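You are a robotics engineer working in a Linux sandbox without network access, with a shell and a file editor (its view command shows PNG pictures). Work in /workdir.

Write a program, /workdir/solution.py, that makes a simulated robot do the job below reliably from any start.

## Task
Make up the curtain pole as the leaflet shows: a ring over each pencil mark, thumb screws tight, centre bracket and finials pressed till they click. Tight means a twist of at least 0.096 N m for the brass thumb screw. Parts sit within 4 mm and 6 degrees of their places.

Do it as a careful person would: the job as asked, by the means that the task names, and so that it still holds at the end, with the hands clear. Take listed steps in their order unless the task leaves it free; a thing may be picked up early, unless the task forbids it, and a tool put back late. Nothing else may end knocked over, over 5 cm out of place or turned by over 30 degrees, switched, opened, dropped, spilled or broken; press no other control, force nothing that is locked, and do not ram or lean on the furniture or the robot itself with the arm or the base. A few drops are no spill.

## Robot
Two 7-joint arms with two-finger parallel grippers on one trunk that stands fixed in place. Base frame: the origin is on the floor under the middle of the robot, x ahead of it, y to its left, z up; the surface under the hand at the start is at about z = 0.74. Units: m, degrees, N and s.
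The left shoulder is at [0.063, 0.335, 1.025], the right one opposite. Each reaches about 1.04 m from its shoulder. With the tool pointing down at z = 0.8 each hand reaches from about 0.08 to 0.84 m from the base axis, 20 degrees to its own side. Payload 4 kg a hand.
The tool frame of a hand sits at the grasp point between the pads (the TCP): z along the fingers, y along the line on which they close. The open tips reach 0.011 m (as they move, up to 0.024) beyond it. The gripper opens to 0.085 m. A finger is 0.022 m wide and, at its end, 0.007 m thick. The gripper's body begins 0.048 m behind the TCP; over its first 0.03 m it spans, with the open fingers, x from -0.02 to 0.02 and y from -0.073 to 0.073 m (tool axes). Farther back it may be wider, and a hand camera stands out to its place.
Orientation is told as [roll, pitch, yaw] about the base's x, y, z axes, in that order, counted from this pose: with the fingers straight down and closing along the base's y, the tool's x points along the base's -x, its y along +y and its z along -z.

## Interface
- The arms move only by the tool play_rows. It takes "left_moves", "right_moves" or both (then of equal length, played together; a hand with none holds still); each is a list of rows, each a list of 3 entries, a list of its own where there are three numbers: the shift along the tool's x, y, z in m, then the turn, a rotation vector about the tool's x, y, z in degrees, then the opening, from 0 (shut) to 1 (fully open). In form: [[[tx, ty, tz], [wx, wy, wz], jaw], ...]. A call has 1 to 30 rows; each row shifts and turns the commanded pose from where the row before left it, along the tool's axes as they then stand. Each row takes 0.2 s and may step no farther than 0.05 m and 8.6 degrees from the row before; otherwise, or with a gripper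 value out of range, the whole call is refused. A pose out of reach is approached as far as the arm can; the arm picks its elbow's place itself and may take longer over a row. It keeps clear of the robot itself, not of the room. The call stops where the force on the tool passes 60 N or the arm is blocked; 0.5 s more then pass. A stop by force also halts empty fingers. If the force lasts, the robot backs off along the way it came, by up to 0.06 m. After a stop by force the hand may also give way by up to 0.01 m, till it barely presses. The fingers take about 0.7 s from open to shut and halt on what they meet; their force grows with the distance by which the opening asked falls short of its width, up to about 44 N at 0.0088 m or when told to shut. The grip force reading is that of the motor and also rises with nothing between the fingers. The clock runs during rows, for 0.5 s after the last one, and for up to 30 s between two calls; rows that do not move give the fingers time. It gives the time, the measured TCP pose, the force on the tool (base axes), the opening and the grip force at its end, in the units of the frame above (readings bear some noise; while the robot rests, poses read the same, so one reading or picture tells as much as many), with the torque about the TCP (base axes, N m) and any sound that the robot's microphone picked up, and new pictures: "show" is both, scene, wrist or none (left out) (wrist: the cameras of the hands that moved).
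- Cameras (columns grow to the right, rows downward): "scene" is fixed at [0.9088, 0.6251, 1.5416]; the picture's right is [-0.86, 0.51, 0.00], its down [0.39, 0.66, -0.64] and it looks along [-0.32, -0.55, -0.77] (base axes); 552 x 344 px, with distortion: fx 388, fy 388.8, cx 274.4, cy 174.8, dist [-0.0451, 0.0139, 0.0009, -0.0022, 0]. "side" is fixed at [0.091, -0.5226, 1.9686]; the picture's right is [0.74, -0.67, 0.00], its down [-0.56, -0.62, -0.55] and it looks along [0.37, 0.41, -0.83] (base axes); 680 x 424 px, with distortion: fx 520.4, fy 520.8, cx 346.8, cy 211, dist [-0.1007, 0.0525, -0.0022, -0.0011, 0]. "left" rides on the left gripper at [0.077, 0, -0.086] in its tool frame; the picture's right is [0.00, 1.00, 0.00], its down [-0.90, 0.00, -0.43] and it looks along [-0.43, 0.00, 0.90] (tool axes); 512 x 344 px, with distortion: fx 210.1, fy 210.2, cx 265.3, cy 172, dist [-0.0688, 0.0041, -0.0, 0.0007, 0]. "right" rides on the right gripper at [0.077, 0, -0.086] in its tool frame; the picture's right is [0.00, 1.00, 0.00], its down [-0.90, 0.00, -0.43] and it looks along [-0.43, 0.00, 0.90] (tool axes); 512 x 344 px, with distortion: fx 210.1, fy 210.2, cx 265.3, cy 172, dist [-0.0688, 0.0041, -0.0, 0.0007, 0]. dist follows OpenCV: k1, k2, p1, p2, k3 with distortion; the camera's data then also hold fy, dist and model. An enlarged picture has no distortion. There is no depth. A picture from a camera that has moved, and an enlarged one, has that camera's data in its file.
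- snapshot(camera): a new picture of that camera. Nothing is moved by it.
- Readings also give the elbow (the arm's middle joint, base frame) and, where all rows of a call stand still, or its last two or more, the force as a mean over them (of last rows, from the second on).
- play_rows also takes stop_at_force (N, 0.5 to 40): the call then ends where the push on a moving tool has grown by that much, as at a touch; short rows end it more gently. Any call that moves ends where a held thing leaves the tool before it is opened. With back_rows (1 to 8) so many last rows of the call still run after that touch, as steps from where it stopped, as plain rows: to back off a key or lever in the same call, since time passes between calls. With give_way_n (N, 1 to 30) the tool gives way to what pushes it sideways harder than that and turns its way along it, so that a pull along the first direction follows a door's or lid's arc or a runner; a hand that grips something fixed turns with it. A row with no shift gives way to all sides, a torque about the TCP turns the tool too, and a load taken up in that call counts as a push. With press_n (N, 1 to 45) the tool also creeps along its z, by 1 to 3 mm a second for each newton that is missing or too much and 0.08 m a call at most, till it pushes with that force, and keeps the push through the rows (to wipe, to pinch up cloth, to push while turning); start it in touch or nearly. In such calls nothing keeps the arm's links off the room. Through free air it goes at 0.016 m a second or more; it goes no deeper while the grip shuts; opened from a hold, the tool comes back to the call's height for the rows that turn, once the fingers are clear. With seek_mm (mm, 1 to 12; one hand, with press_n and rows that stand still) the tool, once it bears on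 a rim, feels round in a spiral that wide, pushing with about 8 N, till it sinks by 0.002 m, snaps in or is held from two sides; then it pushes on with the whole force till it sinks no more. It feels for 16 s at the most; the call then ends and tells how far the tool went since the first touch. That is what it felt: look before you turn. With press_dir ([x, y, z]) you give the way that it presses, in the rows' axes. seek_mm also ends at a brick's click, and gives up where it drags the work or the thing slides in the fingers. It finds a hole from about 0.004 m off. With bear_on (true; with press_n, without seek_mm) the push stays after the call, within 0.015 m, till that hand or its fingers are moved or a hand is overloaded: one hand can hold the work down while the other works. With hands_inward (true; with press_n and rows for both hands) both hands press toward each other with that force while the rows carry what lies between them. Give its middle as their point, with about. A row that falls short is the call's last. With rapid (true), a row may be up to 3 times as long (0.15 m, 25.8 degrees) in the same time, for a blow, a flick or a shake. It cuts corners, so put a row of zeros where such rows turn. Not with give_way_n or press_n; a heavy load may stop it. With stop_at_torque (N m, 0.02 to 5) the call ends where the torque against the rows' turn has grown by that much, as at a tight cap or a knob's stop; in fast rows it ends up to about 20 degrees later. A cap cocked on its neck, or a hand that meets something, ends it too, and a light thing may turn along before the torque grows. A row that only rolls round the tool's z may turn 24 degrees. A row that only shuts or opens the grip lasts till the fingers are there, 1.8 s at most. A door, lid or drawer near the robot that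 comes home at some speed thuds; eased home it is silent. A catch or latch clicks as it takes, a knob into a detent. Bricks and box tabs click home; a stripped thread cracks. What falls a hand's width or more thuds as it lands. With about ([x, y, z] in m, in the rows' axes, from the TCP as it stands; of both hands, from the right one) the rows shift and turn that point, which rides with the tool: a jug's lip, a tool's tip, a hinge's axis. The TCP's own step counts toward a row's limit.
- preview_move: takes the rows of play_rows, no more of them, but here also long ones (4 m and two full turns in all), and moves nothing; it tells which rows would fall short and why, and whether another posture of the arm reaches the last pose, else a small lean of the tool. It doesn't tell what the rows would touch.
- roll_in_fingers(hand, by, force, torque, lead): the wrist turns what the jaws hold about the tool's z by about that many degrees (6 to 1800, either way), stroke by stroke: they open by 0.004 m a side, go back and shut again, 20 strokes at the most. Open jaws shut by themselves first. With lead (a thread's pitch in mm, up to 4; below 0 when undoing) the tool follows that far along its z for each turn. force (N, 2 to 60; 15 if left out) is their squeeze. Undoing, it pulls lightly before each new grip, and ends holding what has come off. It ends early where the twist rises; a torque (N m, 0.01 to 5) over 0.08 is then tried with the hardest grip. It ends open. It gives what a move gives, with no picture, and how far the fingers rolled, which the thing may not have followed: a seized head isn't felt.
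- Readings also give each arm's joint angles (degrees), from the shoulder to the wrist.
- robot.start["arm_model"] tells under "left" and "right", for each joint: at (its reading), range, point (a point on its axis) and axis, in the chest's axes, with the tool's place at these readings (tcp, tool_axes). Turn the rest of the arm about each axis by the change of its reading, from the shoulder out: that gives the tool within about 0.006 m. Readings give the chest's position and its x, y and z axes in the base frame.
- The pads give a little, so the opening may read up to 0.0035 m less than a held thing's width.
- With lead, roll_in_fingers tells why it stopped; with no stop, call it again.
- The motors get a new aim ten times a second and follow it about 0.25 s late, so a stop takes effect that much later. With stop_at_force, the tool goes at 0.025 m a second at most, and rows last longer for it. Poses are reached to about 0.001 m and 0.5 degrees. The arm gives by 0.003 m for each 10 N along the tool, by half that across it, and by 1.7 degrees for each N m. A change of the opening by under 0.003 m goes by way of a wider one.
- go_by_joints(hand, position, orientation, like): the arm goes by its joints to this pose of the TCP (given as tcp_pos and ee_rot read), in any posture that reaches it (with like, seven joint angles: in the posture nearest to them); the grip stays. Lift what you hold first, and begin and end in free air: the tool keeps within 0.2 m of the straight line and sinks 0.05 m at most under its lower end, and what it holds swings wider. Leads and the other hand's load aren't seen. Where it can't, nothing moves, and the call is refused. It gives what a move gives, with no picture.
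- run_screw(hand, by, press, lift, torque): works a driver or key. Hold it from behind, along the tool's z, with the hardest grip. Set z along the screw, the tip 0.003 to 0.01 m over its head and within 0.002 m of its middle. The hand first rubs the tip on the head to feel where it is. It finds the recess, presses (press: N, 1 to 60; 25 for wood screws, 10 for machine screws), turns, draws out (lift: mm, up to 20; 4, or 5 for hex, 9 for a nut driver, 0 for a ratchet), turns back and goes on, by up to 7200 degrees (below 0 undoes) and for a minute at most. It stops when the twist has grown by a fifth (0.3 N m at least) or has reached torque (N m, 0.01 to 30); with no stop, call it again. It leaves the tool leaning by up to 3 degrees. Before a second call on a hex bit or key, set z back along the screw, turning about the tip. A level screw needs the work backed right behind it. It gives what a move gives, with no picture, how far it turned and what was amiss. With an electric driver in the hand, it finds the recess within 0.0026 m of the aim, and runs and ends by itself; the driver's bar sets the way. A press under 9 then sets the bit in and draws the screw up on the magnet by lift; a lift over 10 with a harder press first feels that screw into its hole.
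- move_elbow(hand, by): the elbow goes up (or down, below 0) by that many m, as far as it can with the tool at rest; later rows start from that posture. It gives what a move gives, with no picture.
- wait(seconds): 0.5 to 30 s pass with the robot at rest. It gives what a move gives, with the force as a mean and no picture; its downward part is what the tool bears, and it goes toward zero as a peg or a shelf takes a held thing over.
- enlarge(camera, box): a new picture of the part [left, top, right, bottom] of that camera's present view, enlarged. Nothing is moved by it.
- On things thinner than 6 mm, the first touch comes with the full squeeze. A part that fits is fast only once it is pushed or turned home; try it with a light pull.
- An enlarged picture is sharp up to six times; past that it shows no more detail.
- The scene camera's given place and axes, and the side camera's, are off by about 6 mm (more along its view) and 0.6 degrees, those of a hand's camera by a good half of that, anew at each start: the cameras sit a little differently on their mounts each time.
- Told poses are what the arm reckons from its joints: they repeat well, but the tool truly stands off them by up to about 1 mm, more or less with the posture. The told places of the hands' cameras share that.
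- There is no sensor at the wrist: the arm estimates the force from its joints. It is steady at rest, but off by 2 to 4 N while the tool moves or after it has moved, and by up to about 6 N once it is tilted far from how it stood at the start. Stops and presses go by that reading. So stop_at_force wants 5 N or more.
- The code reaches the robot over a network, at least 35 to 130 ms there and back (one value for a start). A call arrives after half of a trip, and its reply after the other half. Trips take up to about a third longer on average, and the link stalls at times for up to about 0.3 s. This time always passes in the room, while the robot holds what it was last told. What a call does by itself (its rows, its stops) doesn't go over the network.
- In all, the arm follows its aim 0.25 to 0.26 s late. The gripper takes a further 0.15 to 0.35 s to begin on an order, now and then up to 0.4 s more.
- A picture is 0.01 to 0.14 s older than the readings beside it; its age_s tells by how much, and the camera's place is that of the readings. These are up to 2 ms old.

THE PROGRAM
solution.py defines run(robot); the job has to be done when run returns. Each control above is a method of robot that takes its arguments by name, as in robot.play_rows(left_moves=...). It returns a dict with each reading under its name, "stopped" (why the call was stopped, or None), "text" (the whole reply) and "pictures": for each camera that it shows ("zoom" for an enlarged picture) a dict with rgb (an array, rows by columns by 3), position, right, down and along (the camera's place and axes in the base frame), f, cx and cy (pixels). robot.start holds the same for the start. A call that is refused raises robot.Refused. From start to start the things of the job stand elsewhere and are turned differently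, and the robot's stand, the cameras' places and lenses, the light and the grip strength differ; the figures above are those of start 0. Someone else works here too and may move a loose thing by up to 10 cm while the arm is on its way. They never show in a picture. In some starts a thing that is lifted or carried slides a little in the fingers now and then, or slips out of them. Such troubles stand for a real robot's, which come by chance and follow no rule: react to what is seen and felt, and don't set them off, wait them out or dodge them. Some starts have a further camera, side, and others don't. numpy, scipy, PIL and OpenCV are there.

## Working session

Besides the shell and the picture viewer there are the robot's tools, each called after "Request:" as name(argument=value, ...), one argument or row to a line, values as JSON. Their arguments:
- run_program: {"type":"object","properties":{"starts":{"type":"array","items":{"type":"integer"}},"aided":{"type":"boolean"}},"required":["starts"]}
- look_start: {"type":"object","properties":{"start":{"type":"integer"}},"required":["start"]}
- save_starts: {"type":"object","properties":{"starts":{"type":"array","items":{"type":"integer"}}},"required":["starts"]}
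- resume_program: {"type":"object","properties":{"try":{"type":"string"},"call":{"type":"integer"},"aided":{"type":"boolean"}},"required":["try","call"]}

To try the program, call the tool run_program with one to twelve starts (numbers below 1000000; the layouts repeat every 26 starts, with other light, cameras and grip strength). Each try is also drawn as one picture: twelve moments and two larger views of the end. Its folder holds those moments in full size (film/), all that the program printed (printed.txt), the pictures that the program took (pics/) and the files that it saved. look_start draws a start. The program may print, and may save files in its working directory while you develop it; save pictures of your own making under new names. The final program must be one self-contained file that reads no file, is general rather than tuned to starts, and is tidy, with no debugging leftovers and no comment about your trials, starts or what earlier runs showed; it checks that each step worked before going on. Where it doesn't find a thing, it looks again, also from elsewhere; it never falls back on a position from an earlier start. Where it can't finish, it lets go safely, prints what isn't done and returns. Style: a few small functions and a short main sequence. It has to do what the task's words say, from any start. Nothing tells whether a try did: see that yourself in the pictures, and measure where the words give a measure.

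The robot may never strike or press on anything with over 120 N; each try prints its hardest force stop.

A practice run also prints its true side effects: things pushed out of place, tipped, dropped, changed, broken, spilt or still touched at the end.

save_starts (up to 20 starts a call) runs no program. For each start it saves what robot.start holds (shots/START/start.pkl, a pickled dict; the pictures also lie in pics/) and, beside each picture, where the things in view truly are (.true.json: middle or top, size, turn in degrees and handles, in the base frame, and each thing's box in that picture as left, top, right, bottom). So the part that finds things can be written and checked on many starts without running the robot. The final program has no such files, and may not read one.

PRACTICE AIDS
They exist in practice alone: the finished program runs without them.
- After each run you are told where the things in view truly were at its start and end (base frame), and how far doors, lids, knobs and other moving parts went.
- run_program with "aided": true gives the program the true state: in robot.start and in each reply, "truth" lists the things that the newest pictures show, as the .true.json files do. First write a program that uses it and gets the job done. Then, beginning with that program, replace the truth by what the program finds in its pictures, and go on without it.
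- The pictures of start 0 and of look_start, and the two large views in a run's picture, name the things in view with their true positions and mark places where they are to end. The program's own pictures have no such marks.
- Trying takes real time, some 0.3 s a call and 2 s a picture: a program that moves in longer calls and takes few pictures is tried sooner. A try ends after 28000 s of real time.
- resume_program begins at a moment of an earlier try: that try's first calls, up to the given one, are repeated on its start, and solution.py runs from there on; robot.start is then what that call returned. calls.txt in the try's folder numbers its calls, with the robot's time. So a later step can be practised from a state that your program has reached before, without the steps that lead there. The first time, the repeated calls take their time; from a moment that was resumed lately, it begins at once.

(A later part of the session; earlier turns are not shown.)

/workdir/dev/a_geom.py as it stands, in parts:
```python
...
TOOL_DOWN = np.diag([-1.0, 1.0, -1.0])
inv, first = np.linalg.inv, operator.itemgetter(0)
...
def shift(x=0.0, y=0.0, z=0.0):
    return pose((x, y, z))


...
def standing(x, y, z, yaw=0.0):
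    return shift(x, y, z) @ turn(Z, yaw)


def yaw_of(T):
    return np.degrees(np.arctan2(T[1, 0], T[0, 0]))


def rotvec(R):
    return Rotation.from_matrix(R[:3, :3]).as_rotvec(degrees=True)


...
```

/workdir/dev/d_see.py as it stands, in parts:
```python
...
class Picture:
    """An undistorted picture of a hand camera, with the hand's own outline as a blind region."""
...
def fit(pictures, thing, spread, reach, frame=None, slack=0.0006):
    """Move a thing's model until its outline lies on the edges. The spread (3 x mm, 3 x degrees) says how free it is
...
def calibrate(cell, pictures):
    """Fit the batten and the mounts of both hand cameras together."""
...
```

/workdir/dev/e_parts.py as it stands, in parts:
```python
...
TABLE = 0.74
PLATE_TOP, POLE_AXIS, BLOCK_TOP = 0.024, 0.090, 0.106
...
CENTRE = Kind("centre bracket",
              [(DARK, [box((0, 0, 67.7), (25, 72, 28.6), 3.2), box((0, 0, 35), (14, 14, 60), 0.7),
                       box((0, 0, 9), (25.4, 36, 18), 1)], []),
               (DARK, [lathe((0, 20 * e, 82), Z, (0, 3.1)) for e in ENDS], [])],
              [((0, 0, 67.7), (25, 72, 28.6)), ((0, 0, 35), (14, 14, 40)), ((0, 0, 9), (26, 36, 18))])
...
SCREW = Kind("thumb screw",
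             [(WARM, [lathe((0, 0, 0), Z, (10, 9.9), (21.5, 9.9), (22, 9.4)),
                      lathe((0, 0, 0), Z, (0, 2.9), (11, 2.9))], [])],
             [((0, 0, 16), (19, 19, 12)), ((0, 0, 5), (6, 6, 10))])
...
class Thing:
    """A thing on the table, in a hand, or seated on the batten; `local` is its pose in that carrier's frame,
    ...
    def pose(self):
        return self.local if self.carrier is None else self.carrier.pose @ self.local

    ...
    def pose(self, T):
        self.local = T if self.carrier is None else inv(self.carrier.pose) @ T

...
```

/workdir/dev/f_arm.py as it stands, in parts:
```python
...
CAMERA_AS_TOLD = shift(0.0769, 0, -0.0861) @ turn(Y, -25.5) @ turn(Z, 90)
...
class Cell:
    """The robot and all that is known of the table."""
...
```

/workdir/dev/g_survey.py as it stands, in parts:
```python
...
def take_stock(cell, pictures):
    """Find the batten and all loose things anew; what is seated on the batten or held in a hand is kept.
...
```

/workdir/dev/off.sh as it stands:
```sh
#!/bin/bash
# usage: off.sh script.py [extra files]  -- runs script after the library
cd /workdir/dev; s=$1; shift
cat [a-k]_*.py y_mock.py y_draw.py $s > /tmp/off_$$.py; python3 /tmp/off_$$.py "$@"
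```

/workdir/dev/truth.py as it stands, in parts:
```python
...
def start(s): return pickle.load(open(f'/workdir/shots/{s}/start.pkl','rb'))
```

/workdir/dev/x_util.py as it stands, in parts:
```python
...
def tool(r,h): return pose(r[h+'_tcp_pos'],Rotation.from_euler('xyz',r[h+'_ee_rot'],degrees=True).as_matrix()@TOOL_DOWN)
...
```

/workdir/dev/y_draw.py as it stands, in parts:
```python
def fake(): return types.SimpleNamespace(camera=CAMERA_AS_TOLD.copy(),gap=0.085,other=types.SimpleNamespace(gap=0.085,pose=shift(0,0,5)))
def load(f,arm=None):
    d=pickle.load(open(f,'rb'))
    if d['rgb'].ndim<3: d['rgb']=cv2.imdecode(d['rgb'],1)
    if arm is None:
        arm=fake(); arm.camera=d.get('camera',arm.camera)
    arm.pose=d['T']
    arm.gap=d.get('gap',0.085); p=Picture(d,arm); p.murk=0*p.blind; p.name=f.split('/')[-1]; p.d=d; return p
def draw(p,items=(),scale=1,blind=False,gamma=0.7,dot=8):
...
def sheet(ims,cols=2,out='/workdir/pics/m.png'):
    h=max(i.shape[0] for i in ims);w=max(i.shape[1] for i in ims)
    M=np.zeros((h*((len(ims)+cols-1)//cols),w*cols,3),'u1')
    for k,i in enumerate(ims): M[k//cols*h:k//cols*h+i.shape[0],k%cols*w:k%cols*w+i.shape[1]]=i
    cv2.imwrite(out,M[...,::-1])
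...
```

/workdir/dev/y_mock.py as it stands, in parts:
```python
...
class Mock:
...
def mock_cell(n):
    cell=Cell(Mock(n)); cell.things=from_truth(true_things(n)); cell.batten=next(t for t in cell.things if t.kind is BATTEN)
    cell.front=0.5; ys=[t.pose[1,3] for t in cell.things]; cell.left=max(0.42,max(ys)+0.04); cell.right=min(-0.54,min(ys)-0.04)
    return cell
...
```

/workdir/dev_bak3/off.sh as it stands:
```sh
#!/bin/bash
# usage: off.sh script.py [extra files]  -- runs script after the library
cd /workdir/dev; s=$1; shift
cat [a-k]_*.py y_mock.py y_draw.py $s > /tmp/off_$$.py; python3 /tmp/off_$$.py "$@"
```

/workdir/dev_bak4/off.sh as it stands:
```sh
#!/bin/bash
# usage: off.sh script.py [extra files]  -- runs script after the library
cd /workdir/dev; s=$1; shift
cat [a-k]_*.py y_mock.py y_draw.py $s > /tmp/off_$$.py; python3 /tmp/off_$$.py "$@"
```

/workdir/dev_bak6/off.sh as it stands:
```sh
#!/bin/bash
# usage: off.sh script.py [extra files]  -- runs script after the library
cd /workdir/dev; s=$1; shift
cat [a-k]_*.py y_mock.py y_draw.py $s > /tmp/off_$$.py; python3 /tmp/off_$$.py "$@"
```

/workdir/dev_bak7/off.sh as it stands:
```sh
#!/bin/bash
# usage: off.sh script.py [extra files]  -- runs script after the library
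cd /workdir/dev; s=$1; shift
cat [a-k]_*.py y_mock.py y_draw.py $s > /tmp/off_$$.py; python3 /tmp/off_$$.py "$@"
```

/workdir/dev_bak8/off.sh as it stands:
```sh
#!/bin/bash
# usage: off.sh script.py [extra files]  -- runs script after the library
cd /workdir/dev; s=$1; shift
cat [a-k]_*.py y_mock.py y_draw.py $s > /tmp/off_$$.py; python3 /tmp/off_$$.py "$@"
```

```bash
cd /workdir/runs; for r in 040_start321 040_start332 040_start342 039_start306; do echo == $r; awk '/^STEP 15/,/^STEP 17/' $r/log.txt | grep -B4 -A2 "heard" | grep -v "fit " | cut -c1-250; done
```

```text
== 040_start321
  #1003 1602.9 pl l1  [0.8475 0.1641 0.8387] [31.9 -18.8 -109.2] F [-0.8 -0.1 -1.3]  g 0.032 25.6   {'stops so far': 1}
  #1004 1603.7 pl l1  [0.8464 0.1633 0.8378] [32.4 -19.4 -109.4] F [-2.0 0.1 -0.6]  g 0.032 25.8   {'stops so far': 1}
  #1005 1605.2 pl l5 {'stop_at_force': 8} [0.8441 0.1439 0.8383] [32.1 -18.7 -109.1] F [0.7 3.9 -0.4]  g 0.032 25.9   {'heard': 'snap', 'stops so far': 1}
  #1006 1606.4 pl l1  [0.8436 0.1418 0.8389] [32.0 -19.2 -109.1] F [1.17 1.24 -0.84]  g 0.0403 0.0   {'stops so far': 1}
  #1007 1607.5 pl l3  [0.8188 0.1679 0.8869] [32.0 -19.2 -109.1] F [0.2 -0.4 -0.2]  g 0.0403 0.0   {'stops so far': 1}
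--
  #1040 1666.2 pl r1  [0.774 -0.3618 0.8354] [26.7 52.3 -76.1] F [-2.2 -0.5 1.1]  g 0.0325 26.0   {'stops so far': 1}
  #1041 1667.8 pl r5 {'stop_at_force': 8} [0.7773 -0.3411 0.8349] [26.6 52.2 -76.3] F [-2.6 -1.2 -0.2]  g 0.0325 25.4   {'heard': 'snap', 'stops so far': 1}
  #1042 1669.0 pl r1  [0.7776 -0.3407 0.8354] [26.7 52.2 -76.2] F [-2.59 -0.95 -0.06]  g 0.0408 0.0   {'stops so far': 1}
  #1043 1670.1 pl r3  [0.7617 -0.3874 0.8685] [26.7 52.2 -76.3] F [-0.9 0.8 1.1]  g 0.0408 0.1   {'stops so far': 1}
== 040_start332
    SHORT [0.8345 0.8742 0.0556]
  #1411 2283.8 pl l5 {'stop_at_force': 10} [0.8407 0.2283 0.8378] [31.9 -18.3 -110.7] F [-1.1 0.2 0.0]  g 0.0323 23.1  stopped in row 5 (left hand): the force on the tool changed by as much as was asked; the commanded pose now lies on the row's line,
  #1412 2285.2 pl l1  [0.8418 0.228 0.8386] [31.9 -18.6 -111.0] F [-1.56 -0.63 0.04]  g 0.0408 0.0   
  #1413 2287.1 pl l3  [0.8193 0.2538 0.8872] [31.7 -19.0 -111.2] F [-2.4 -2.1 1.6]  g 0.0408 0.1   
--
  #1446 2351.3 pl r1  [0.7607 -0.2745 0.8356] [1.5 54.8 -98.6] F [-0.4 -0.9 2.5]  g 0.032 22.9   
  #1447 2352.2 pl r1  [0.7607 -0.2752 0.8368] [1.5 54.8 -98.5] F [0.5 0.0 0.7]  g 0.032 22.5   
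  #1448 2353.7 pl r5 {'stop_at_force': 8} [0.764 -0.2547 0.8366] [1.5 54.8 -98.5] F [-0.8 -3.2 2.5]  g 0.032 23.0   {'heard': 'snap'}
  #1449 2354.9 pl r1  [0.764 -0.2531 0.8358] [1.6 54.8 -98.5] F [-0.44 -0.86 1.9]  g 0.0405 0.1   
  #1450 2356.1 pl r3  [0.7549 -0.3018 0.8712] [1.7 54.8 -98.4] F [-0.5 2.1 1.7]  g 0.0405 0.0   
== 040_start342
  #929 1454.3 pl l2  [0.7846 0.3137 0.8375] [-21.5 42.9 76.8] F [1.9 1.0 0.1]  g 0.0321 29.1   
  #932 1456.1 pl l5 {'stop_at_force': 8} [0.7849 0.2923 0.8373] [-21.4 42.8 76.8] F [2.1 0.7 -2.4]  g 0.0321 28.6   {'heard': 'snap'}
  #933 1458.2 pl l1  [0.7847 0.2919 0.8375] [-21.3 43.1 76.8] F [1.54 -0.54 -0.73]  g 0.0405 0.0   
  #934 1459.3 pl l3  [0.7722 0.3339 0.8786] [-21.4 43.1 76.7] F [1.6 -0.7 -0.8]  g 0.0405 0.0   
--
  #966 1521.4 pl r1  [0.7992 -0.2187 0.8382] [18.8 43.4 -74.9] F [0.7 -1.3 1.7]  g 0.0328 28.6   
  #967 1522.9 pl r5 {'stop_at_force': 8} [0.7988 -0.1969 0.8377] [18.9 43.4 -74.9] F [0.3 -2.0 1.0]  g 0.0328 28.7   {'heard': 'snap'}
  #968 1524.0 pl r1  [0.7983 -0.197 0.8384] [19.0 43.4 -74.8] F [0.14 -1.83 1.26]  g 0.0412 0.0   
  #969 1525.2 pl r3  [0.7899 -0.2405 0.8802] [19.0 43.4 -74.8] F [0.7 -0.6 1.8]  g 0.0412 0.0   
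== 039_start306
```

```bash
cd /workdir/runs; awk '$2>1395 && $2<1562' 042_start1003/calls.txt | awk '{printf "%s:%s:%s  ", $1,$2,substr($4,1,2)} END{print ""}'; ls 042_start1003/pics | tail -4; cat 042_start1003/pics/$(ls 042_start1003/pics | tail -2 | head -1); grep -n "stops so far" 040_start321/log.txt | head -2 | cut -c1-300
```

```text
795:1395.8:pl  796:1396.6:pl  797:1397.8:pl  798:1399.1:pl  799:1400.5:pl  800:1402.4:pl  801:1403.2:pl  802:1403.4:en  803:1403.5:en  804:1404.7:pl  805:1405.7:pl  806:1405.8:en  807:1406.0:en  808:1408.5:pl  809:1411.3:pl  810:1411.4:en  811:1413.8:pl  812:1415.0:pl  813:1417.0:pl  814:1418.4:pl  815:1422.3:go  816:1426.2:go  817:1427.9:go  818:1428.0:en  819:1428.6:en  820:1435.2:go  821:1442.2:go  822:1443.6:pl  823:1443.8:en  824:1445.1:pl  825:1446.5:pl  826:1446.6:en  827:1447.5:pl  828:1448.3:pl  829:1449.1:pl  830:1450.5:pl  831:1450.7:en  832:1452.1:pl  833:1453.5:go  834:1458.7:go  835:1464.1:go  836:1465.2:go  837:1465.3:en  838:1465.5:en  839:1467.3:pl  840:1470.0:go  841:1471.4:pl  842:1473.6:pl  843:1474.7:pl  844:1474.8:en  845:1475.0:en  846:1476.3:pl  847:1477.9:pl  848:1478.0:en  849:1478.5:en  850:1480.5:pl  851:1481.9:pl  852:1483.9:pl  853:1485.7:pl  854:1487.2:pl  855:1489.4:go  856:1494.5:go  857:1498.8:go  858:1500.7:go  859:1500.9:en  860:1501.5:en  861:1508.1:go  862:1511.0:go  863:1512.4:pl  864:1512.5:en  865:1513.9:pl  866:1515.3:pl  867:1515.4:en  868:1516.3:pl  869:1517.1:pl  870:1518.5:pl  871:1518.7:en  872:1520.1:pl  873:1525.4:go  874:1530.5:go  875:1530.6:en  876:1530.8:en  877:1532.8:pl  878:1538.5:go  879:1539.7:pl  880:1541.9:pl  881:1543.7:pl  882:1543.8:en  883:1544.0:en  884:1545.7:pl  885:1545.8:en  886:1546.2:en  887:1547.9:pl  888:1549.9:pl  889:1551.0:pl  890:1552.2:pl  891:1553.4:pl  892:1554.6:pl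  893:1560.7:go  
998_zoom.json
998_zoom.png
999_zoom.json
999_zoom.png
{"position": [0.6734, -0.2804, 1.0007], "right": [-0.1858, -0.9825, -0.0019], "down": [-0.8569, 0.163, -0.4889], "along": [0.4807, -0.0892, -0.8723], "f": 1007.0, "cx": 277.1, "cy": 233.3, "age_s": 0.025}1423:  #929 1472.9 pl l3  [0.7718 0.116 1.0083] [-72.8 4.0 38.6] F [-0.2 -1.1 -1.5]  g 0.032 25.8  stopped in row 3 (left hand): the arm was blocked; the commanded pose is now the measured one {'the left upper arm leant on something, up to 33 N': '', 'stops so far': 1, 'stopped in row 3 (left hand)'
1427:  #932 1478.7 go l0  [0.667 0.0034 0.8302] [-12.5 21.4 98.3] F [1.4 -0.1 -1.0]  g 0.032 26.2 [3, 57, -42, 76, 40, 37, 29]  {'stops so far': 1}
```

View /workdir/runs/042_start1002/film.png

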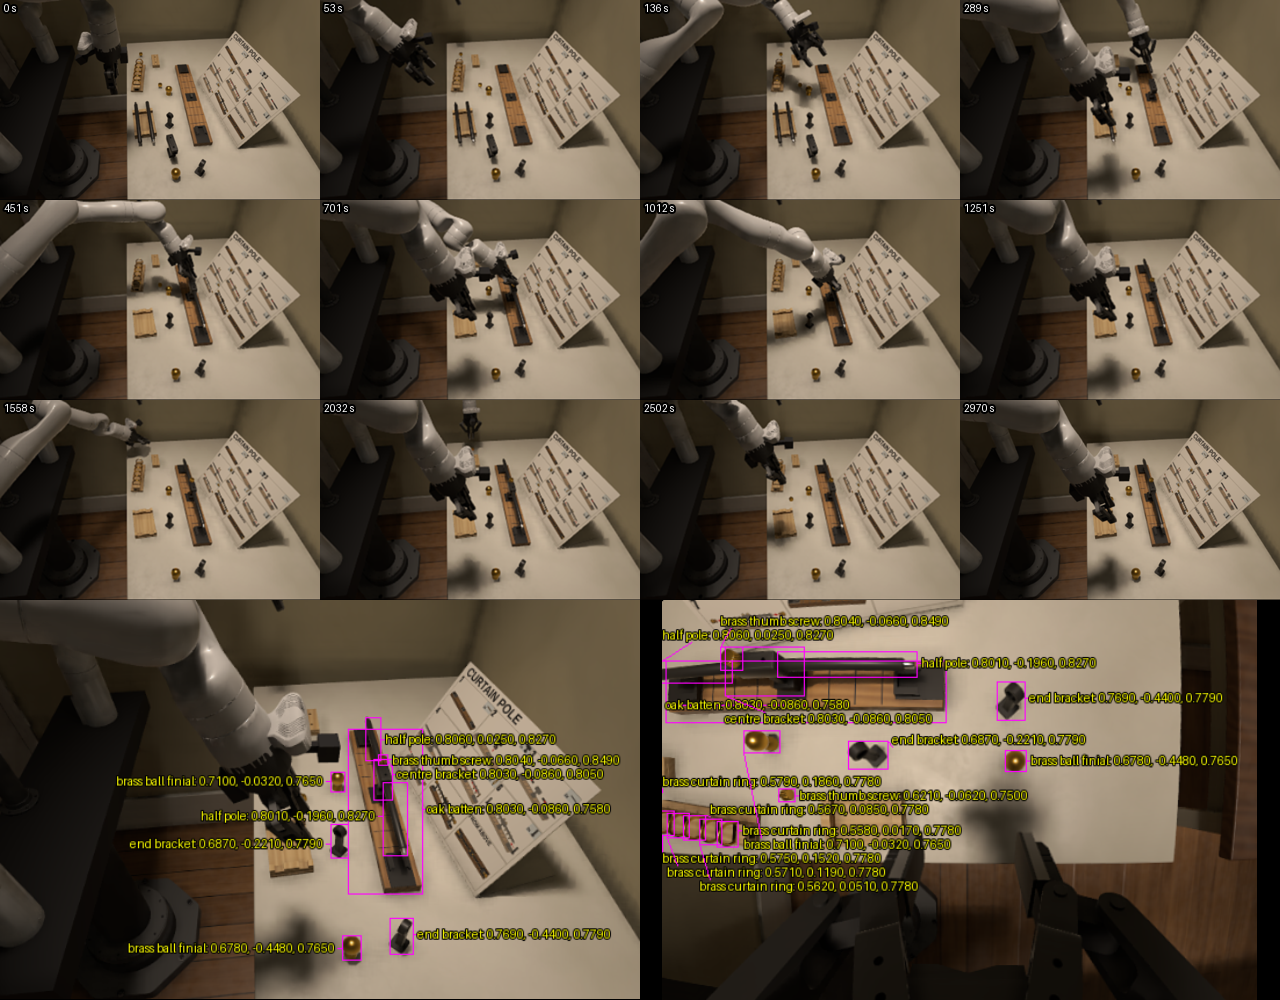

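```bash
cd /workdir/runs; awk '$2>690 && $2<1130' 042_start1002/calls.txt | awk '{printf "%s:%s:%s ", $1,int($2),substr($4,1,2)} END{print ""}'; ls 042_start1002/pics | sort -n | sed -n '9,30p' | tr '\n' ' '; grep -c enlarge 042_start1002/calls.txt; ls 042_start1002/pics/*zoom.png | wc -l
```

```text
371:691:go 372:692:go 373:692:en 374:692:en 375:693:pl 376:693:en 377:693:en 378:695:pl 379:697:pl 380:699:pl 381:699:en 382:699:en 383:700:pl 384:701:pl 385:702:pl 386:703:pl 387:703:en 388:703:en 389:705:pl 390:708:pl 391:709:pl 392:710:pl 393:714:go 394:718:go 395:719:pl 396:719:en 397:719:en 398:721:pl 399:721:en 400:721:pl 401:723:pl 402:725:pl 403:729:pl 404:730:pl 405:732:pl 406:735:pl 407:737:pl 408:739:pl 409:742:pl 410:743:pl 411:746:pl 412:749:pl 413:750:pl 414:753:pl 415:756:pl 416:757:pl 417:760:pl 418:763:pl 419:763:en 420:764:pl 421:765:pl 422:767:pl 423:769:pl 424:772:pl 425:774:pl 426:776:pl 427:779:pl 428:780:pl 429:784:pl 430:787:pl 431:789:pl 432:791:pl 433:795:pl 434:796:pl 435:799:pl 436:803:pl 437:804:pl 438:807:pl 439:810:pl 440:810:en 441:811:pl 442:812:pl 443:815:pl 444:818:pl 445:819:pl 446:822:pl 447:825:pl 448:826:pl 449:829:pl 450:832:pl 451:833:pl 452:836:pl 453:839:pl 454:840:pl 455:842:pl 456:846:pl 457:847:pl 458:849:pl 459:852:pl 460:852:en 461:854:pl 462:856:pl 463:859:pl 464:861:pl 465:863:pl 466:866:pl 467:868:pl 468:870:pl 469:873:pl 470:874:pl 471:877:pl 472:880:pl 473:882:pl 474:884:pl 475:887:pl 476:888:pl 477:891:pl 478:894:pl 479:894:en 480:895:pl 481:896:pl 482:897:pl 483:899:pl 484:903:pl 485:904:pl 486:904:en 487:905:pl 488:906:pl 489:908:pl 490:909:pl 491:910:en 492:910:pl 493:911:pl 494:912:pl 495:913:pl 496:915:pl 497:915:en 498:916:pl 499:917:pl 500:919:pl 501:920:pl 502:920:en 503:921:pl 504:922:pl 505:923:pl 506:925:pl 507:927:pl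 508:927:en 509:927:pl 510:928:pl 511:929:pl 512:930:pl 513:932:pl 514:932:en 515:934:pl 516:935:pl 517:936:pl 518:936:en 519:938:pl 520:939:pl 521:941:pl 522:941:en 523:942:pl 524:943:pl 525:944:pl 526:946:pl 527:946:en 528:947:pl 529:948:pl 530:949:pl 531:951:pl 532:951:en 533:952:pl 534:953:pl 535:954:pl 536:955:pl 537:957:pl 538:957:en 539:958:pl 540:959:pl 541:961:pl 542:961:en 543:962:pl 544:963:pl 545:964:pl 546:966:pl 547:966:en 548:968:pl 549:969:pl 550:971:pl 551:971:en 552:973:pl 553:974:pl 554:976:pl 555:977:pl 556:977:en 557:978:pl 558:979:pl 559:980:pl 560:981:pl 561:983:pl 562:983:en 563:984:pl 564:985:pl 565:986:pl 566:988:pl 567:988:en 568:989:pl 569:990:pl 570:991:pl 571:992:pl 572:994:pl 573:994:en 574:995:pl 575:996:pl 576:997:pl 577:998:pl 578:1000:pl 579:1000:en 580:1001:pl 581:1002:pl 582:1003:pl 583:1004:pl 584:1006:pl 585:1006:en 586:1006:pl 587:1007:pl 588:1008:pl 589:1010:pl 590:1011:pl 591:1011:en 592:1012:pl 593:1013:pl 594:1014:pl 595:1016:pl 596:1016:en 597:1018:pl 598:1019:pl 599:1020:pl 600:1020:en 601:1021:pl 602:1022:pl 603:1024:pl 604:1026:pl 605:1026:en 606:1026:pl 607:1028:pl 608:1029:pl 609:1031:pl 610:1031:en 611:1032:pl 612:1033:pl 613:1036:pl 614:1038:go 615:1041:go 616:1041:en 617:1044:go 618:1044:en 619:1045:go 620:1046:en 621:1047:go 622:1048:en 623:1051:go 624:1051:en 625:1054:go 626:1054:en 627:1059:go 628:1062:go 629:1062:en 630:1064:go 631:1064:en 632:1066:go 633:1066:en 634:1068:go 635:1068:en 636:1070:go 637:1070:en 638:1076:go 639:1076:en 640:1102:go 641:1103:go 642:1103:en 643:1106:go 644:1106:en 645:1109:go 646:1109:en 647:1112:go 648:1112:en 649:1115:go 650:1115:en 651:1118:go 652:1118:en 653:1121:go 654:1121:en 655:1124:go 656:1124:en 657:1127:go 658:1127:en 
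007_zoom.json 007_zoom.png 009_zoom.json 009_zoom.png 011_zoom.json 011_zoom.png 014_zoom.json 014_zoom.png 016_zoom.json 016_zoom.png 019_zoom.json 019_zoom.png 023_zoom.json 023_zoom.png 025_zoom.json 025_zoom.png 027_zoom.json 027_zoom.png 030_zoom.json 030_zoom.png 032_zoom.json 032_zoom.png 546
546
```

```bash
cd /workdir/dev; cat > msheet.py <<'EOF'
import sys,cv2,numpy as np,glob,os
run=sys.argv[1]; cols=int(sys.argv[2]); sc=float(sys.argv[3]); ns=[]
have=sorted(int(os.path.basename(f).split('_')[0]) for f in glob.glob(f'/workdir/runs/{run}/pics/*_zoom.png'))
for a in sys.argv[4:]:
    if '-' in a:
        lo,hi=map(int,a.split('-')); ns+=[n for n in have if lo<=n<=hi]
    else: ns.append(int(a))
ims=[]
for n in ns:
    im=cv2.imread(f'/workdir/runs/{run}/pics/{n:03d}_zoom.png'); im=cv2.resize(im,(int(512*sc),int(344*sc)),interpolation=cv2.INTER_AREA); im=(255*(im/255)**0.75).astype('u1')
    cv2.putText(im,str(n),(3,14),0,0.5,(255,0,255),2); ims.append(im)
ims+=[0*ims[0]]*(-len(ims)%cols)
cv2.imwrite('/workdir/pics/m.png',np.vstack([np.hstack(ims[i:i+cols]) for i in range(0,len(ims),cols)]))
EOF
python3 msheet.py 042_start1002 6 0.5 373-611
```

```text
(no output)
```

View /workdir/pics/m.png

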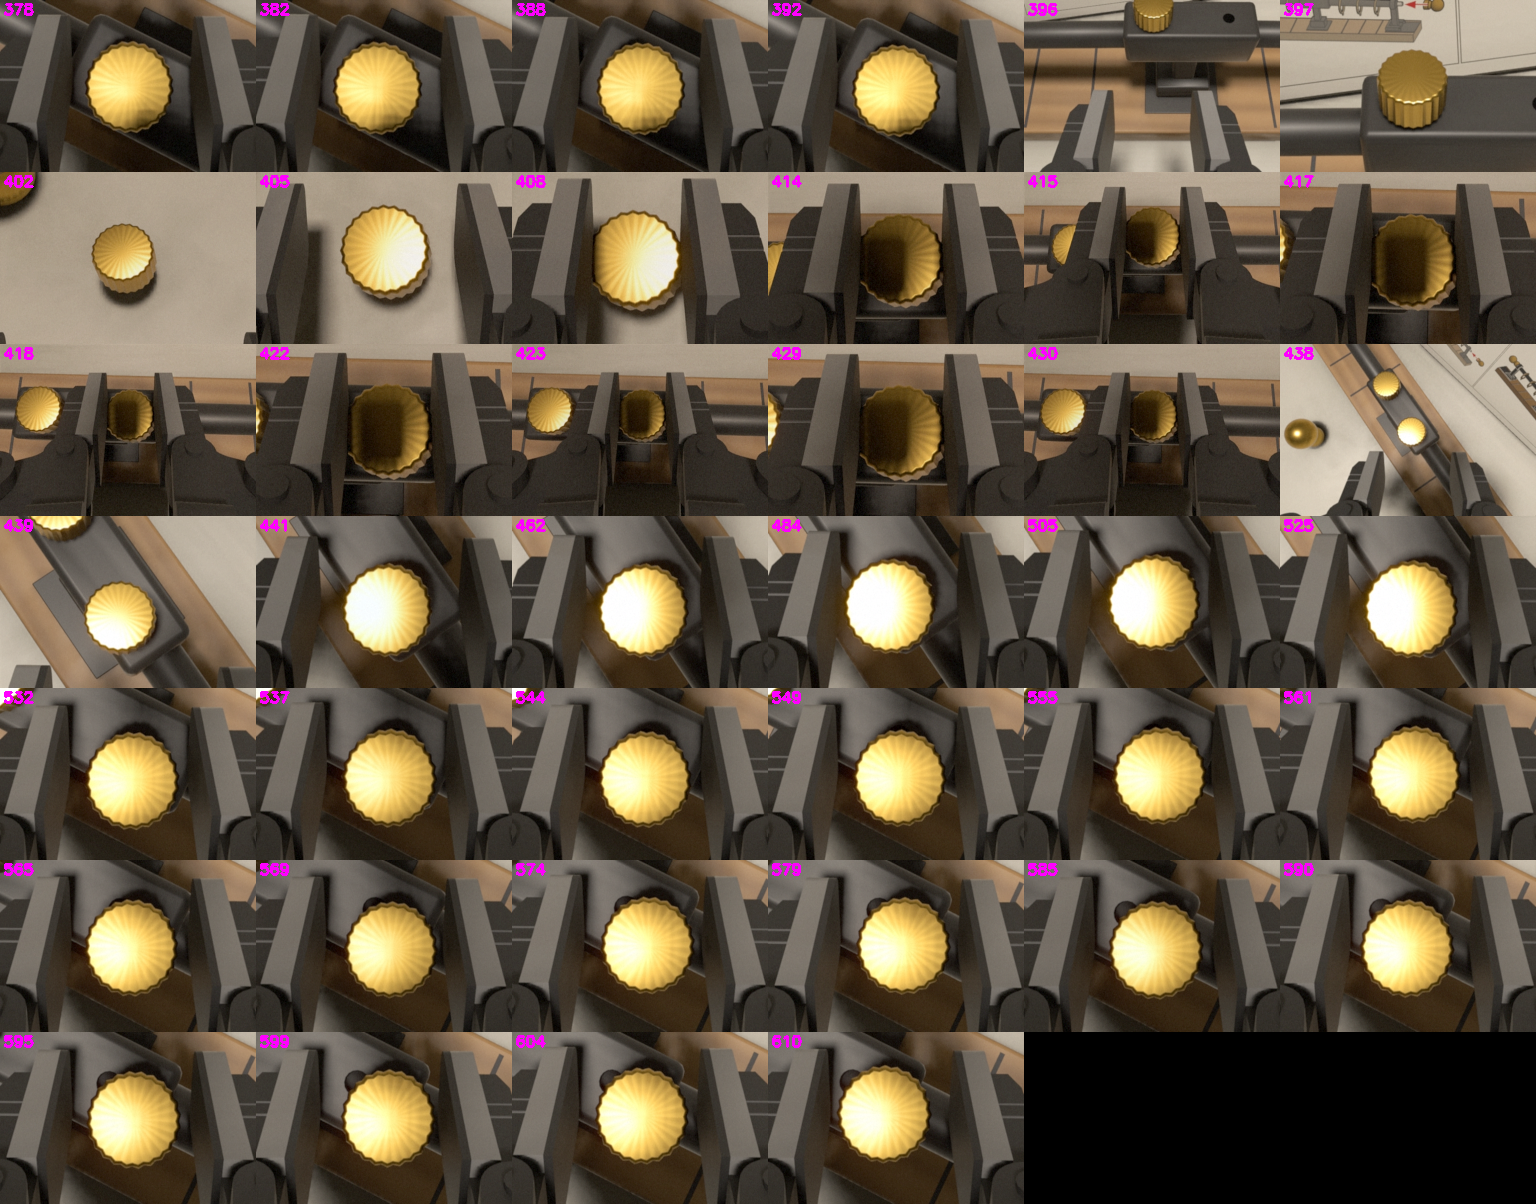

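```bash
cd /workdir/dev; cat >> y_draw.py <<'EOF'
def loadf(run,n,gap=0.085,arm=None):
    import json
    d=json.load(open(f'/workdir/runs/{run}/pics/{int(n):03d}_zoom.json')); d['rgb']=cv2.imread(f'/workdir/runs/{run}/pics/{int(n):03d}_zoom.png')[...,::-1].copy()
    arm=arm or fake(); axes=Rotation.from_matrix(np.column_stack([d['right'],d['down'],d['along']])).as_matrix()
    arm.pose=pose(d['position'],axes)@inv(CAMERA_AS_TOLD); arm.gap=gap; p=Picture(d,arm); p.murk=0*p.blind; p.name=str(n); p.d=d; return p
def pics_of(run):
    import glob,os
    return sorted(int(os.path.basename(f).split('_')[0]) for f in glob.glob(f'/workdir/runs/{run}/pics/*_zoom.png'))
EOF
cat > y_a.txt <<'EOF'
log=lambda *a:print(*a)
run='042_start1002'; ns=pics_of(run); print(ns[:24])
for n in (396,397,402,405,408,414,415,417,418,422,423,429,430,438,439,441):
    p=loadf(run,n); print(n,np.round(p.tool[:3,3]*1000,1),np.round(Rotation.from_matrix(p.tool[:3,:3]@TOOL_DOWN).as_euler('xyz',degrees=True),1),p.f)
EOF
./off.sh y_a.txt; cd ../runs; grep -h "screw rests" 03[5-9]*/log.txt 04*/log.txt | awk '{printf "%.1f ", $4} END{print ""}'
```

```text
[7, 9, 11, 14, 16, 19, 23, 25, 27, 30, 32, 35, 39, 43, 49, 54, 58, 64, 68, 71, 73, 75, 77, 79]
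396 [726.6 -65.2 888.7] [ -0.1  55.  179.4] 719.8
397 [726.5 -65.2 888.6] [ -0.1  55.  179.4] 1240.8
402 [682.5  83.3 826.1] [-9.4 46.3 68.7] 1225.1
405 [676.1  30.9 778. ] [-9.8 46.3 68.1] 1164.9
408 [675.7  29.9 778.6] [-9.8 46.3 67.6] 1248.2
414 [ 799.7 -104.4  929.5] [   0.5   45.2 -179.7] 1166.5
415 [ 799.6 -104.4  929.2] [   0.4   45.2 -179.7] 764.2
417 [ 797.5 -107.6  890.2] [  -0.2   44.8 -178.8] 1188.0
418 [ 797.6 -107.7  890.2] [  -0.2   44.8 -178.8] 659.8
422 [ 798.8 -107.9  889.3] [  -0.2   44.6 -178.8] 1186.0
423 [ 798.9 -107.9  889.3] [  -0.2   44.6 -178.8] 655.8
429 [ 798.9 -106.6  891.7] [   0.4   44.5 -178.3] 1192.7
430 [ 798.7 -106.9  891.6] [   0.4   44.5 -178.3] 662.5
438 [ 785.7 -139.7  925.3] [   0.1   35.  -125.1] 510.8
439 [ 785.7 -139.7  925.3] [   0.1   35.  -125.1] 1260.2
441 [ 801.2 -110.7  875.9] [   0.1   35.  -125.1] 1093.1
-0.9 -1.4 -1.0 -0.9 -1.6 -1.6 -1.8 1.4 -0.2 -0.6 -1.3 0.7 -0.9 -1.2 -0.7 -1.1 -0.2 -0.1 0.2 -1.1 -0.4 
```

```bash
cd /workdir/dev; cat > y_a.txt <<'EOF'
log=lambda *a:print(*a)
run='042_start1002'
c=mock_cell(1002%26); c.things=[c.batten]; c.batten.pose=standing(0.803,-0.086,TABLE,-1)
br=Thing(CENTRE,shift(z=PLATE_TOP)); br.carrier=c.batten; c.things.append(br)
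arm=c.arms['right']
ims=[]
for n,gap in ((438,0.034),(439,0.034),(441,0.034),(415,0.0195),(418,0.0195),(423,0.0195),(430,0.0195)):
    c.robot.r['right_finger_gap']=gap; c.reply.update(c.robot.r)
    a=fake(); a.cell=c; p=loadf(run,n,gap,a)
    br.local=shift(z=PLATE_TOP)
    T,q,k=fit([p],br,(5,5,0.3,0.1,0.1,1),0.007); br.pose=T
    items=[(CENTRE.layers,T)]; out=[n,np.round(T[:3,3]*1000,1),round(q,2),k]
    for end in (1,-1):
        z=0.074+(0.008 if end<0 else 0)+(0.009 if gap<0.02 and end<0 else 0)+(0.04 if n==415 and end<0 else 0)
        s=Thing(SCREW,T@shift(0,0.02*end,z)); S,q,k=fit([p],s,(5,5,0.1,0.1,0.1,0),0.007); items.append((SCREW.layers,S)); out+=[np.round((inv(T)@S)[:3,3]*1000,1),round(q,2)]
    print(*out); ims.append(draw(p,items,dot=12))
sheet(ims,3)
EOF
./off.sh y_a.txt
```

```text
438 [807.8 -86.3 764. ] 0.61 106 [-0.1 18.7 74. ] 0.89 [ -4.9 -22.   82. ] 0.67
439 [808.  -86.1 764. ] 0.8 144 [-0.2 18.5 74. ] 0.95 [ -5.5 -21.9  82. ] 0.82
441 [804.5 -85.7 764. ] 0.39 98 [ 0. 20. 74.] 0.0 [ -1.6 -21.4  82. ] 0.94
415 [806.5 -86.9 764. ] 0.6 50 [ 0. 20. 74.] 0.0 [ -0.5 -18.1 131. ] 0.71
418 [806.6 -87.5 764. ] 0.72 57 [ 0.2 20.5 74. ] 0.92 [ -2.4 -18.1  91. ] 0.67
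423 [806.7 -87.  764. ] 0.64 56 [ 0.2 20.  74. ] 0.92 [ -1.1 -18.7  91. ] 0.57
430 [806.6 -87.2 764. ] 0.69 52 [ 0.2 20.1 74. ] 1.0 [ -1.2 -18.   91. ] 0.64
```

View /workdir/pics/m.png

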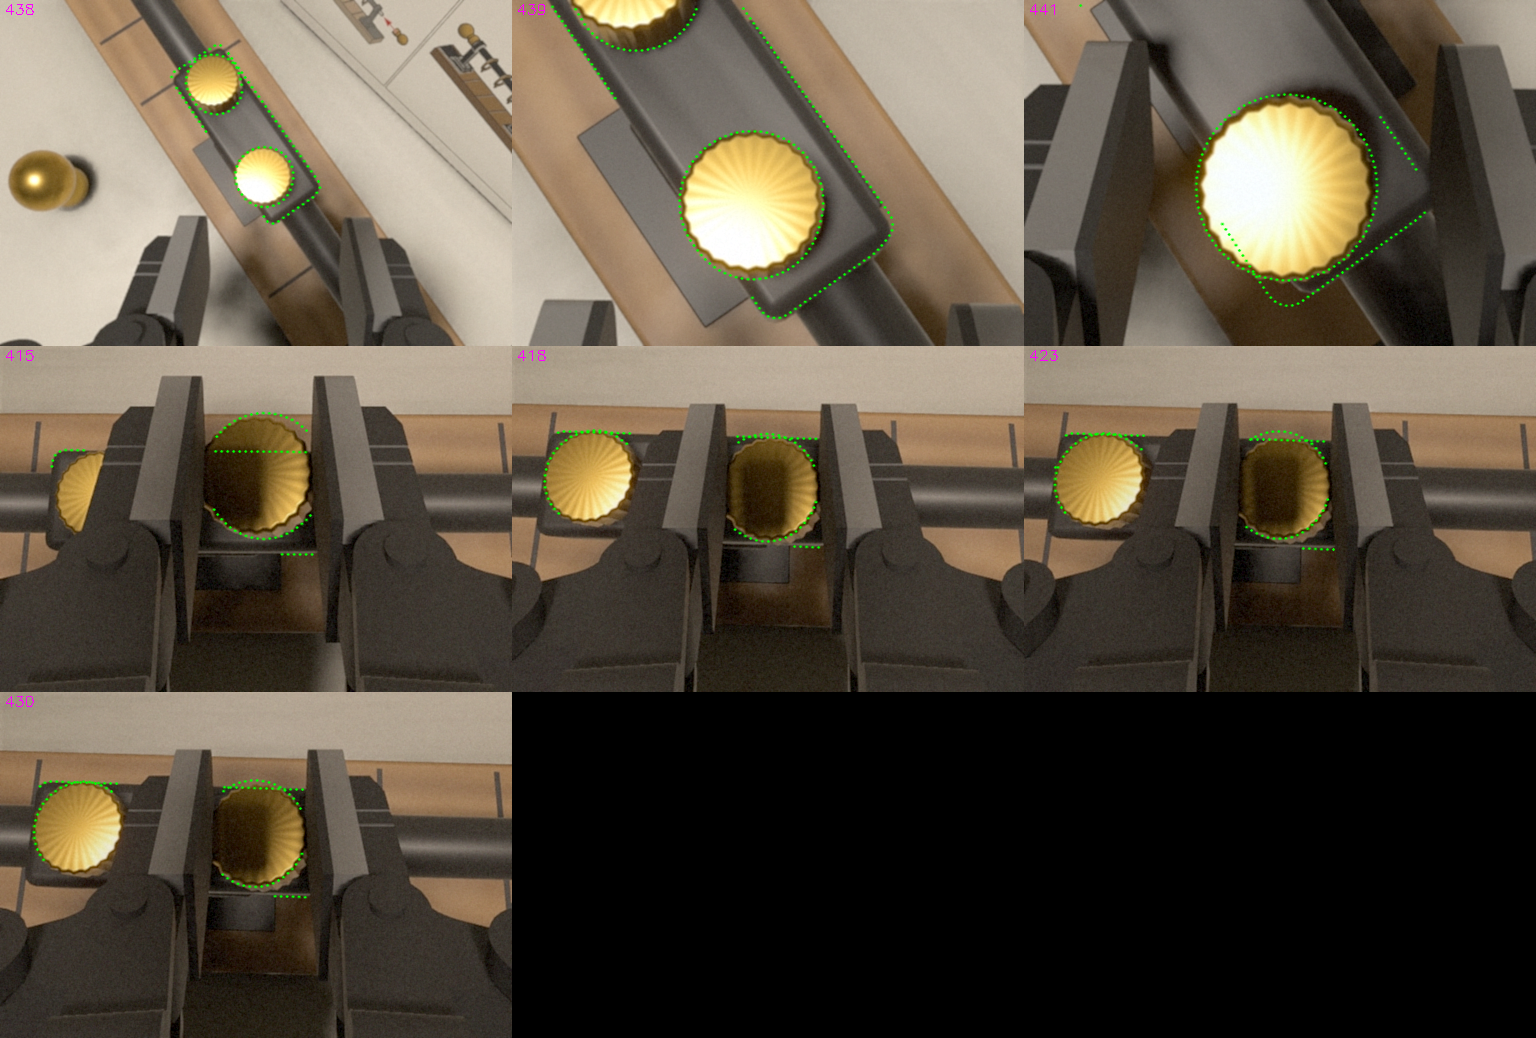

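```bash
cd /workdir/dev; python3 msheet.py 042_start1002 3 1 405 408 414 417 422 429; cd ../runs; for r in 040_start321 040_start332 040_start342 039_start306 039_start310; do awk '/^STEP 5/,/^STEP 7/' $r/log.txt | grep -E "fit thumb|screw rests" | awk '/rests/{c=3} {if(prev!="" && /rests/) print prev2 "\n" prev; if(c>0){print; c--} prev2=prev; prev=$0}' | cut -c1-125; done
```

```text
    fit thumb screw ['p0200'] d=[-0.35  0.07  0.38] r=[-0.   0.4 -0. ] q=1.00 n=78 at [ 0.816  -0.0721  0.8522]
    fit thumb screw ['p0200'] d=[-1.18  0.06  1.11] r=[-0.04  1.3  -0.03] q=1.00 n=77 at [ 0.8164 -0.072   0.8511]
    screw rests at -0.15705845564209509
    fit thumb screw ['p0214'] d=[-0.04 -0.47 -0.  ] r=[ 0. -0. -0.] q=0.91 n=114 at [ 0.8163 -0.0724  0.8435]
    fit thumb screw ['p0216'] d=[-0.29 -0.59 -0.  ] r=[-0.  0.  0.] q=1.00 n=140 at [ 0.816  -0.073   0.8435]
    fit thumb screw ['p0359'] d=[-0.39  0.07  0.33] r=[0.01 0.29 0.01] q=0.99 n=78 at [ 0.8114 -0.1151  0.8521]
    fit thumb screw ['p0359'] d=[-1.3   0.07  1.19] r=[-0.04  1.01 -0.02] q=0.99 n=79 at [ 0.8117 -0.1152  0.8509]
    screw rests at -0.5518618191935609
    fit thumb screw ['p0371'] d=[-0.22 -0.21 -0.  ] r=[ 0. -0.  0.] q=0.85 n=114 at [ 0.8118 -0.1137  0.8436]
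    fit thumb screw ['p0373'] d=[-0.66  0.44 -0.  ] r=[-0.  0.  0.] q=1.00 n=139 at [ 0.8112 -0.1132  0.8436]
    fit thumb screw ['p0322'] d=[-0.29 -0.01  0.27] r=[0.03 0.38 0.03] q=0.96 n=76 at [0.8077 0.0112 0.853 ]
    fit thumb screw ['p0322'] d=[-0.94  0.04  0.68] r=[-0.    1.56  0.  ] q=0.99 n=75 at [0.8081 0.0113 0.8523]
    screw rests at -1.2942606292294656
    fit thumb screw ['p0333'] d=[ 0.15  0.42 -0.  ] r=[-0. -0.  0.] q=0.77 n=113 at [0.8076 0.0097 0.8444]
    fit thumb screw ['p0335'] d=[-0.34  0.24 -0.  ] r=[ 0. -0. -0.] q=0.99 n=139 at [0.8073 0.01   0.8444]
    fit thumb screw ['p0482'] d=[ 0.33 -0.02 -0.3 ] r=[ 0.01 -0.2   0.  ] q=0.97 n=87 at [ 0.7994 -0.0292  0.8537]
    fit thumb screw ['p0482'] d=[-2.22  0.02  2.06] r=[-0.08  6.42 -0.1 ] q=0.71 n=86 at [ 0.8001 -0.0257  0.8508]
    screw rests at 0.7041438148721324
    fit thumb screw ['p0491'] d=[ 0.54 -0.37 -0.  ] r=[ 0. -0.  0.] q=0.85 n=117 at [ 0.8001 -0.0288  0.8441]
    fit thumb screw ['p0493'] d=[-0.13 -0.18 -0.  ] r=[ 0. -0. -0.] q=0.99 n=140 at [ 0.8    -0.029   0.8441]
    fit thumb screw ['p0195'] d=[-0.32 -0.01  0.19] r=[0.01 0.37 0.01] q=1.00 n=74 at [0.7934 0.0689 0.8526]
    fit thumb screw ['p0195'] d=[-0.72 -0.06 -0.01] r=[0.06 2.59 0.04] q=1.00 n=73 at [0.7939 0.0693 0.8526]
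    screw rests at -0.8832371906581094
    fit thumb screw ['p0204'] d=[ 0.5  -0.05 -0.  ] r=[-0. -0.  0.] q=0.75 n=110 at [0.794  0.0688 0.8441]
    fit thumb screw ['p0206'] d=[ 0.25  0.55 -0.  ] r=[-0. -0. -0.] q=1.00 n=139 at [0.7942 0.0694 0.8441]
    fit thumb screw ['p0350'] d=[-0.13  0.02  0.15] r=[-0.    0.02 -0.  ] q=0.99 n=75 at [0.7954 0.0279 0.8535]
    fit thumb screw ['p0350'] d=[-0.65  0.05  0.73] r=[-0.04  0.43 -0.05] q=1.00 n=74 at [0.7954 0.0278 0.8527]
    screw rests at -1.1790095843965676
    fit thumb screw ['p0360'] d=[ 0.21  0.1  -0.  ] r=[-0. -0. -0.] q=0.74 n=110 at [0.7955 0.0273 0.8442]
    fit thumb screw ['p0362'] d=[ 0.24  0.52 -0.  ] r=[-0. -0.  0.] q=1.00 n=140 at [0.7957 0.0279 0.8442]
```

View /workdir/pics/m.png

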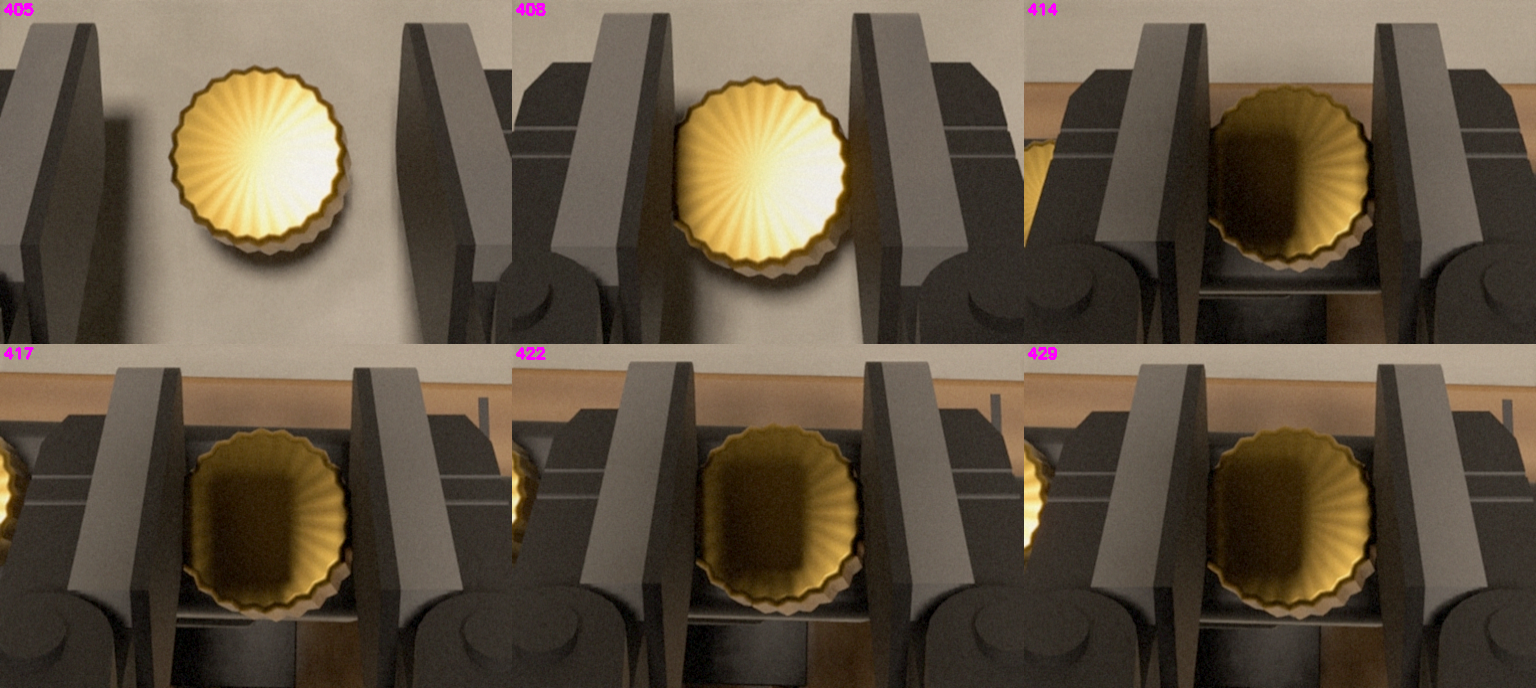

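```bash
cd /workdir/dev; cat >> y_draw.py <<'EOF'
def cell_of_final(run,n_close=8):
    """a cell calibrated from the first pictures of a final run"""
    import re
    c=Cell(Mock(int(re.findall(r'start(\d+)',run)[0])%26)); ns=pics_of(run); ps=[]
    def get(n,side,gap=0.085):
        a=fake(); a.camera=c.arms[side].camera; p=loadf(run,n,gap,a); p.arm=c.arms[side]; return p
    ps=[get(n,'left' if k<6 else 'right') for k,n in enumerate(ns[:12])]
    take_stock(c,ps)
    close=[get(n,'left' if k<n_close//2 else 'right') for k,n in enumerate(ns[12:12+n_close])]
    print('cal',calibrate(c,close)); take_stock(c,ps); return c,get
EOF
cat > y_a.txt <<'EOF'
log=lambda *a:None
run='042_start1002'
c,get=cell_of_final(run)
pickle.dump(([(t.kind.name,t.pose) for t in c.things],{s:a.camera for s,a in c.arms.items()},c.table),open('/tmp/c1002.pkl','wb'))
print(c.batten.pose[:3,3],yaw_of(c.batten.pose)); print([(t.kind.name,np.round(t.middle,4)) for t in c.things if t.kind is SCREW])
for s,a in c.arms.items(): D=inv(CAMERA_AS_TOLD)@a.camera; print(s,np.round(D[:3,3]*1000,1),np.round(rotvec(D),2))
EOF
OMP_NUM_THREADS=1 ./off.sh y_a.txt
```

```text
cal 0.8475289169295478
[ 0.8098 -0.0825  0.7399] -0.25083863327476347
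[('thumb screw', array([0.5889, 0.2981, 0.751 ])), ('thumb screw', array([0.6742, 0.0223, 0.751 ]))]
left [ 1.3 -2.  -1.3] [-0.03 -0.29 -0.34]
right [ 1.1 -1.  -2.3] [ 0.11 -0.36 -0.55]
```

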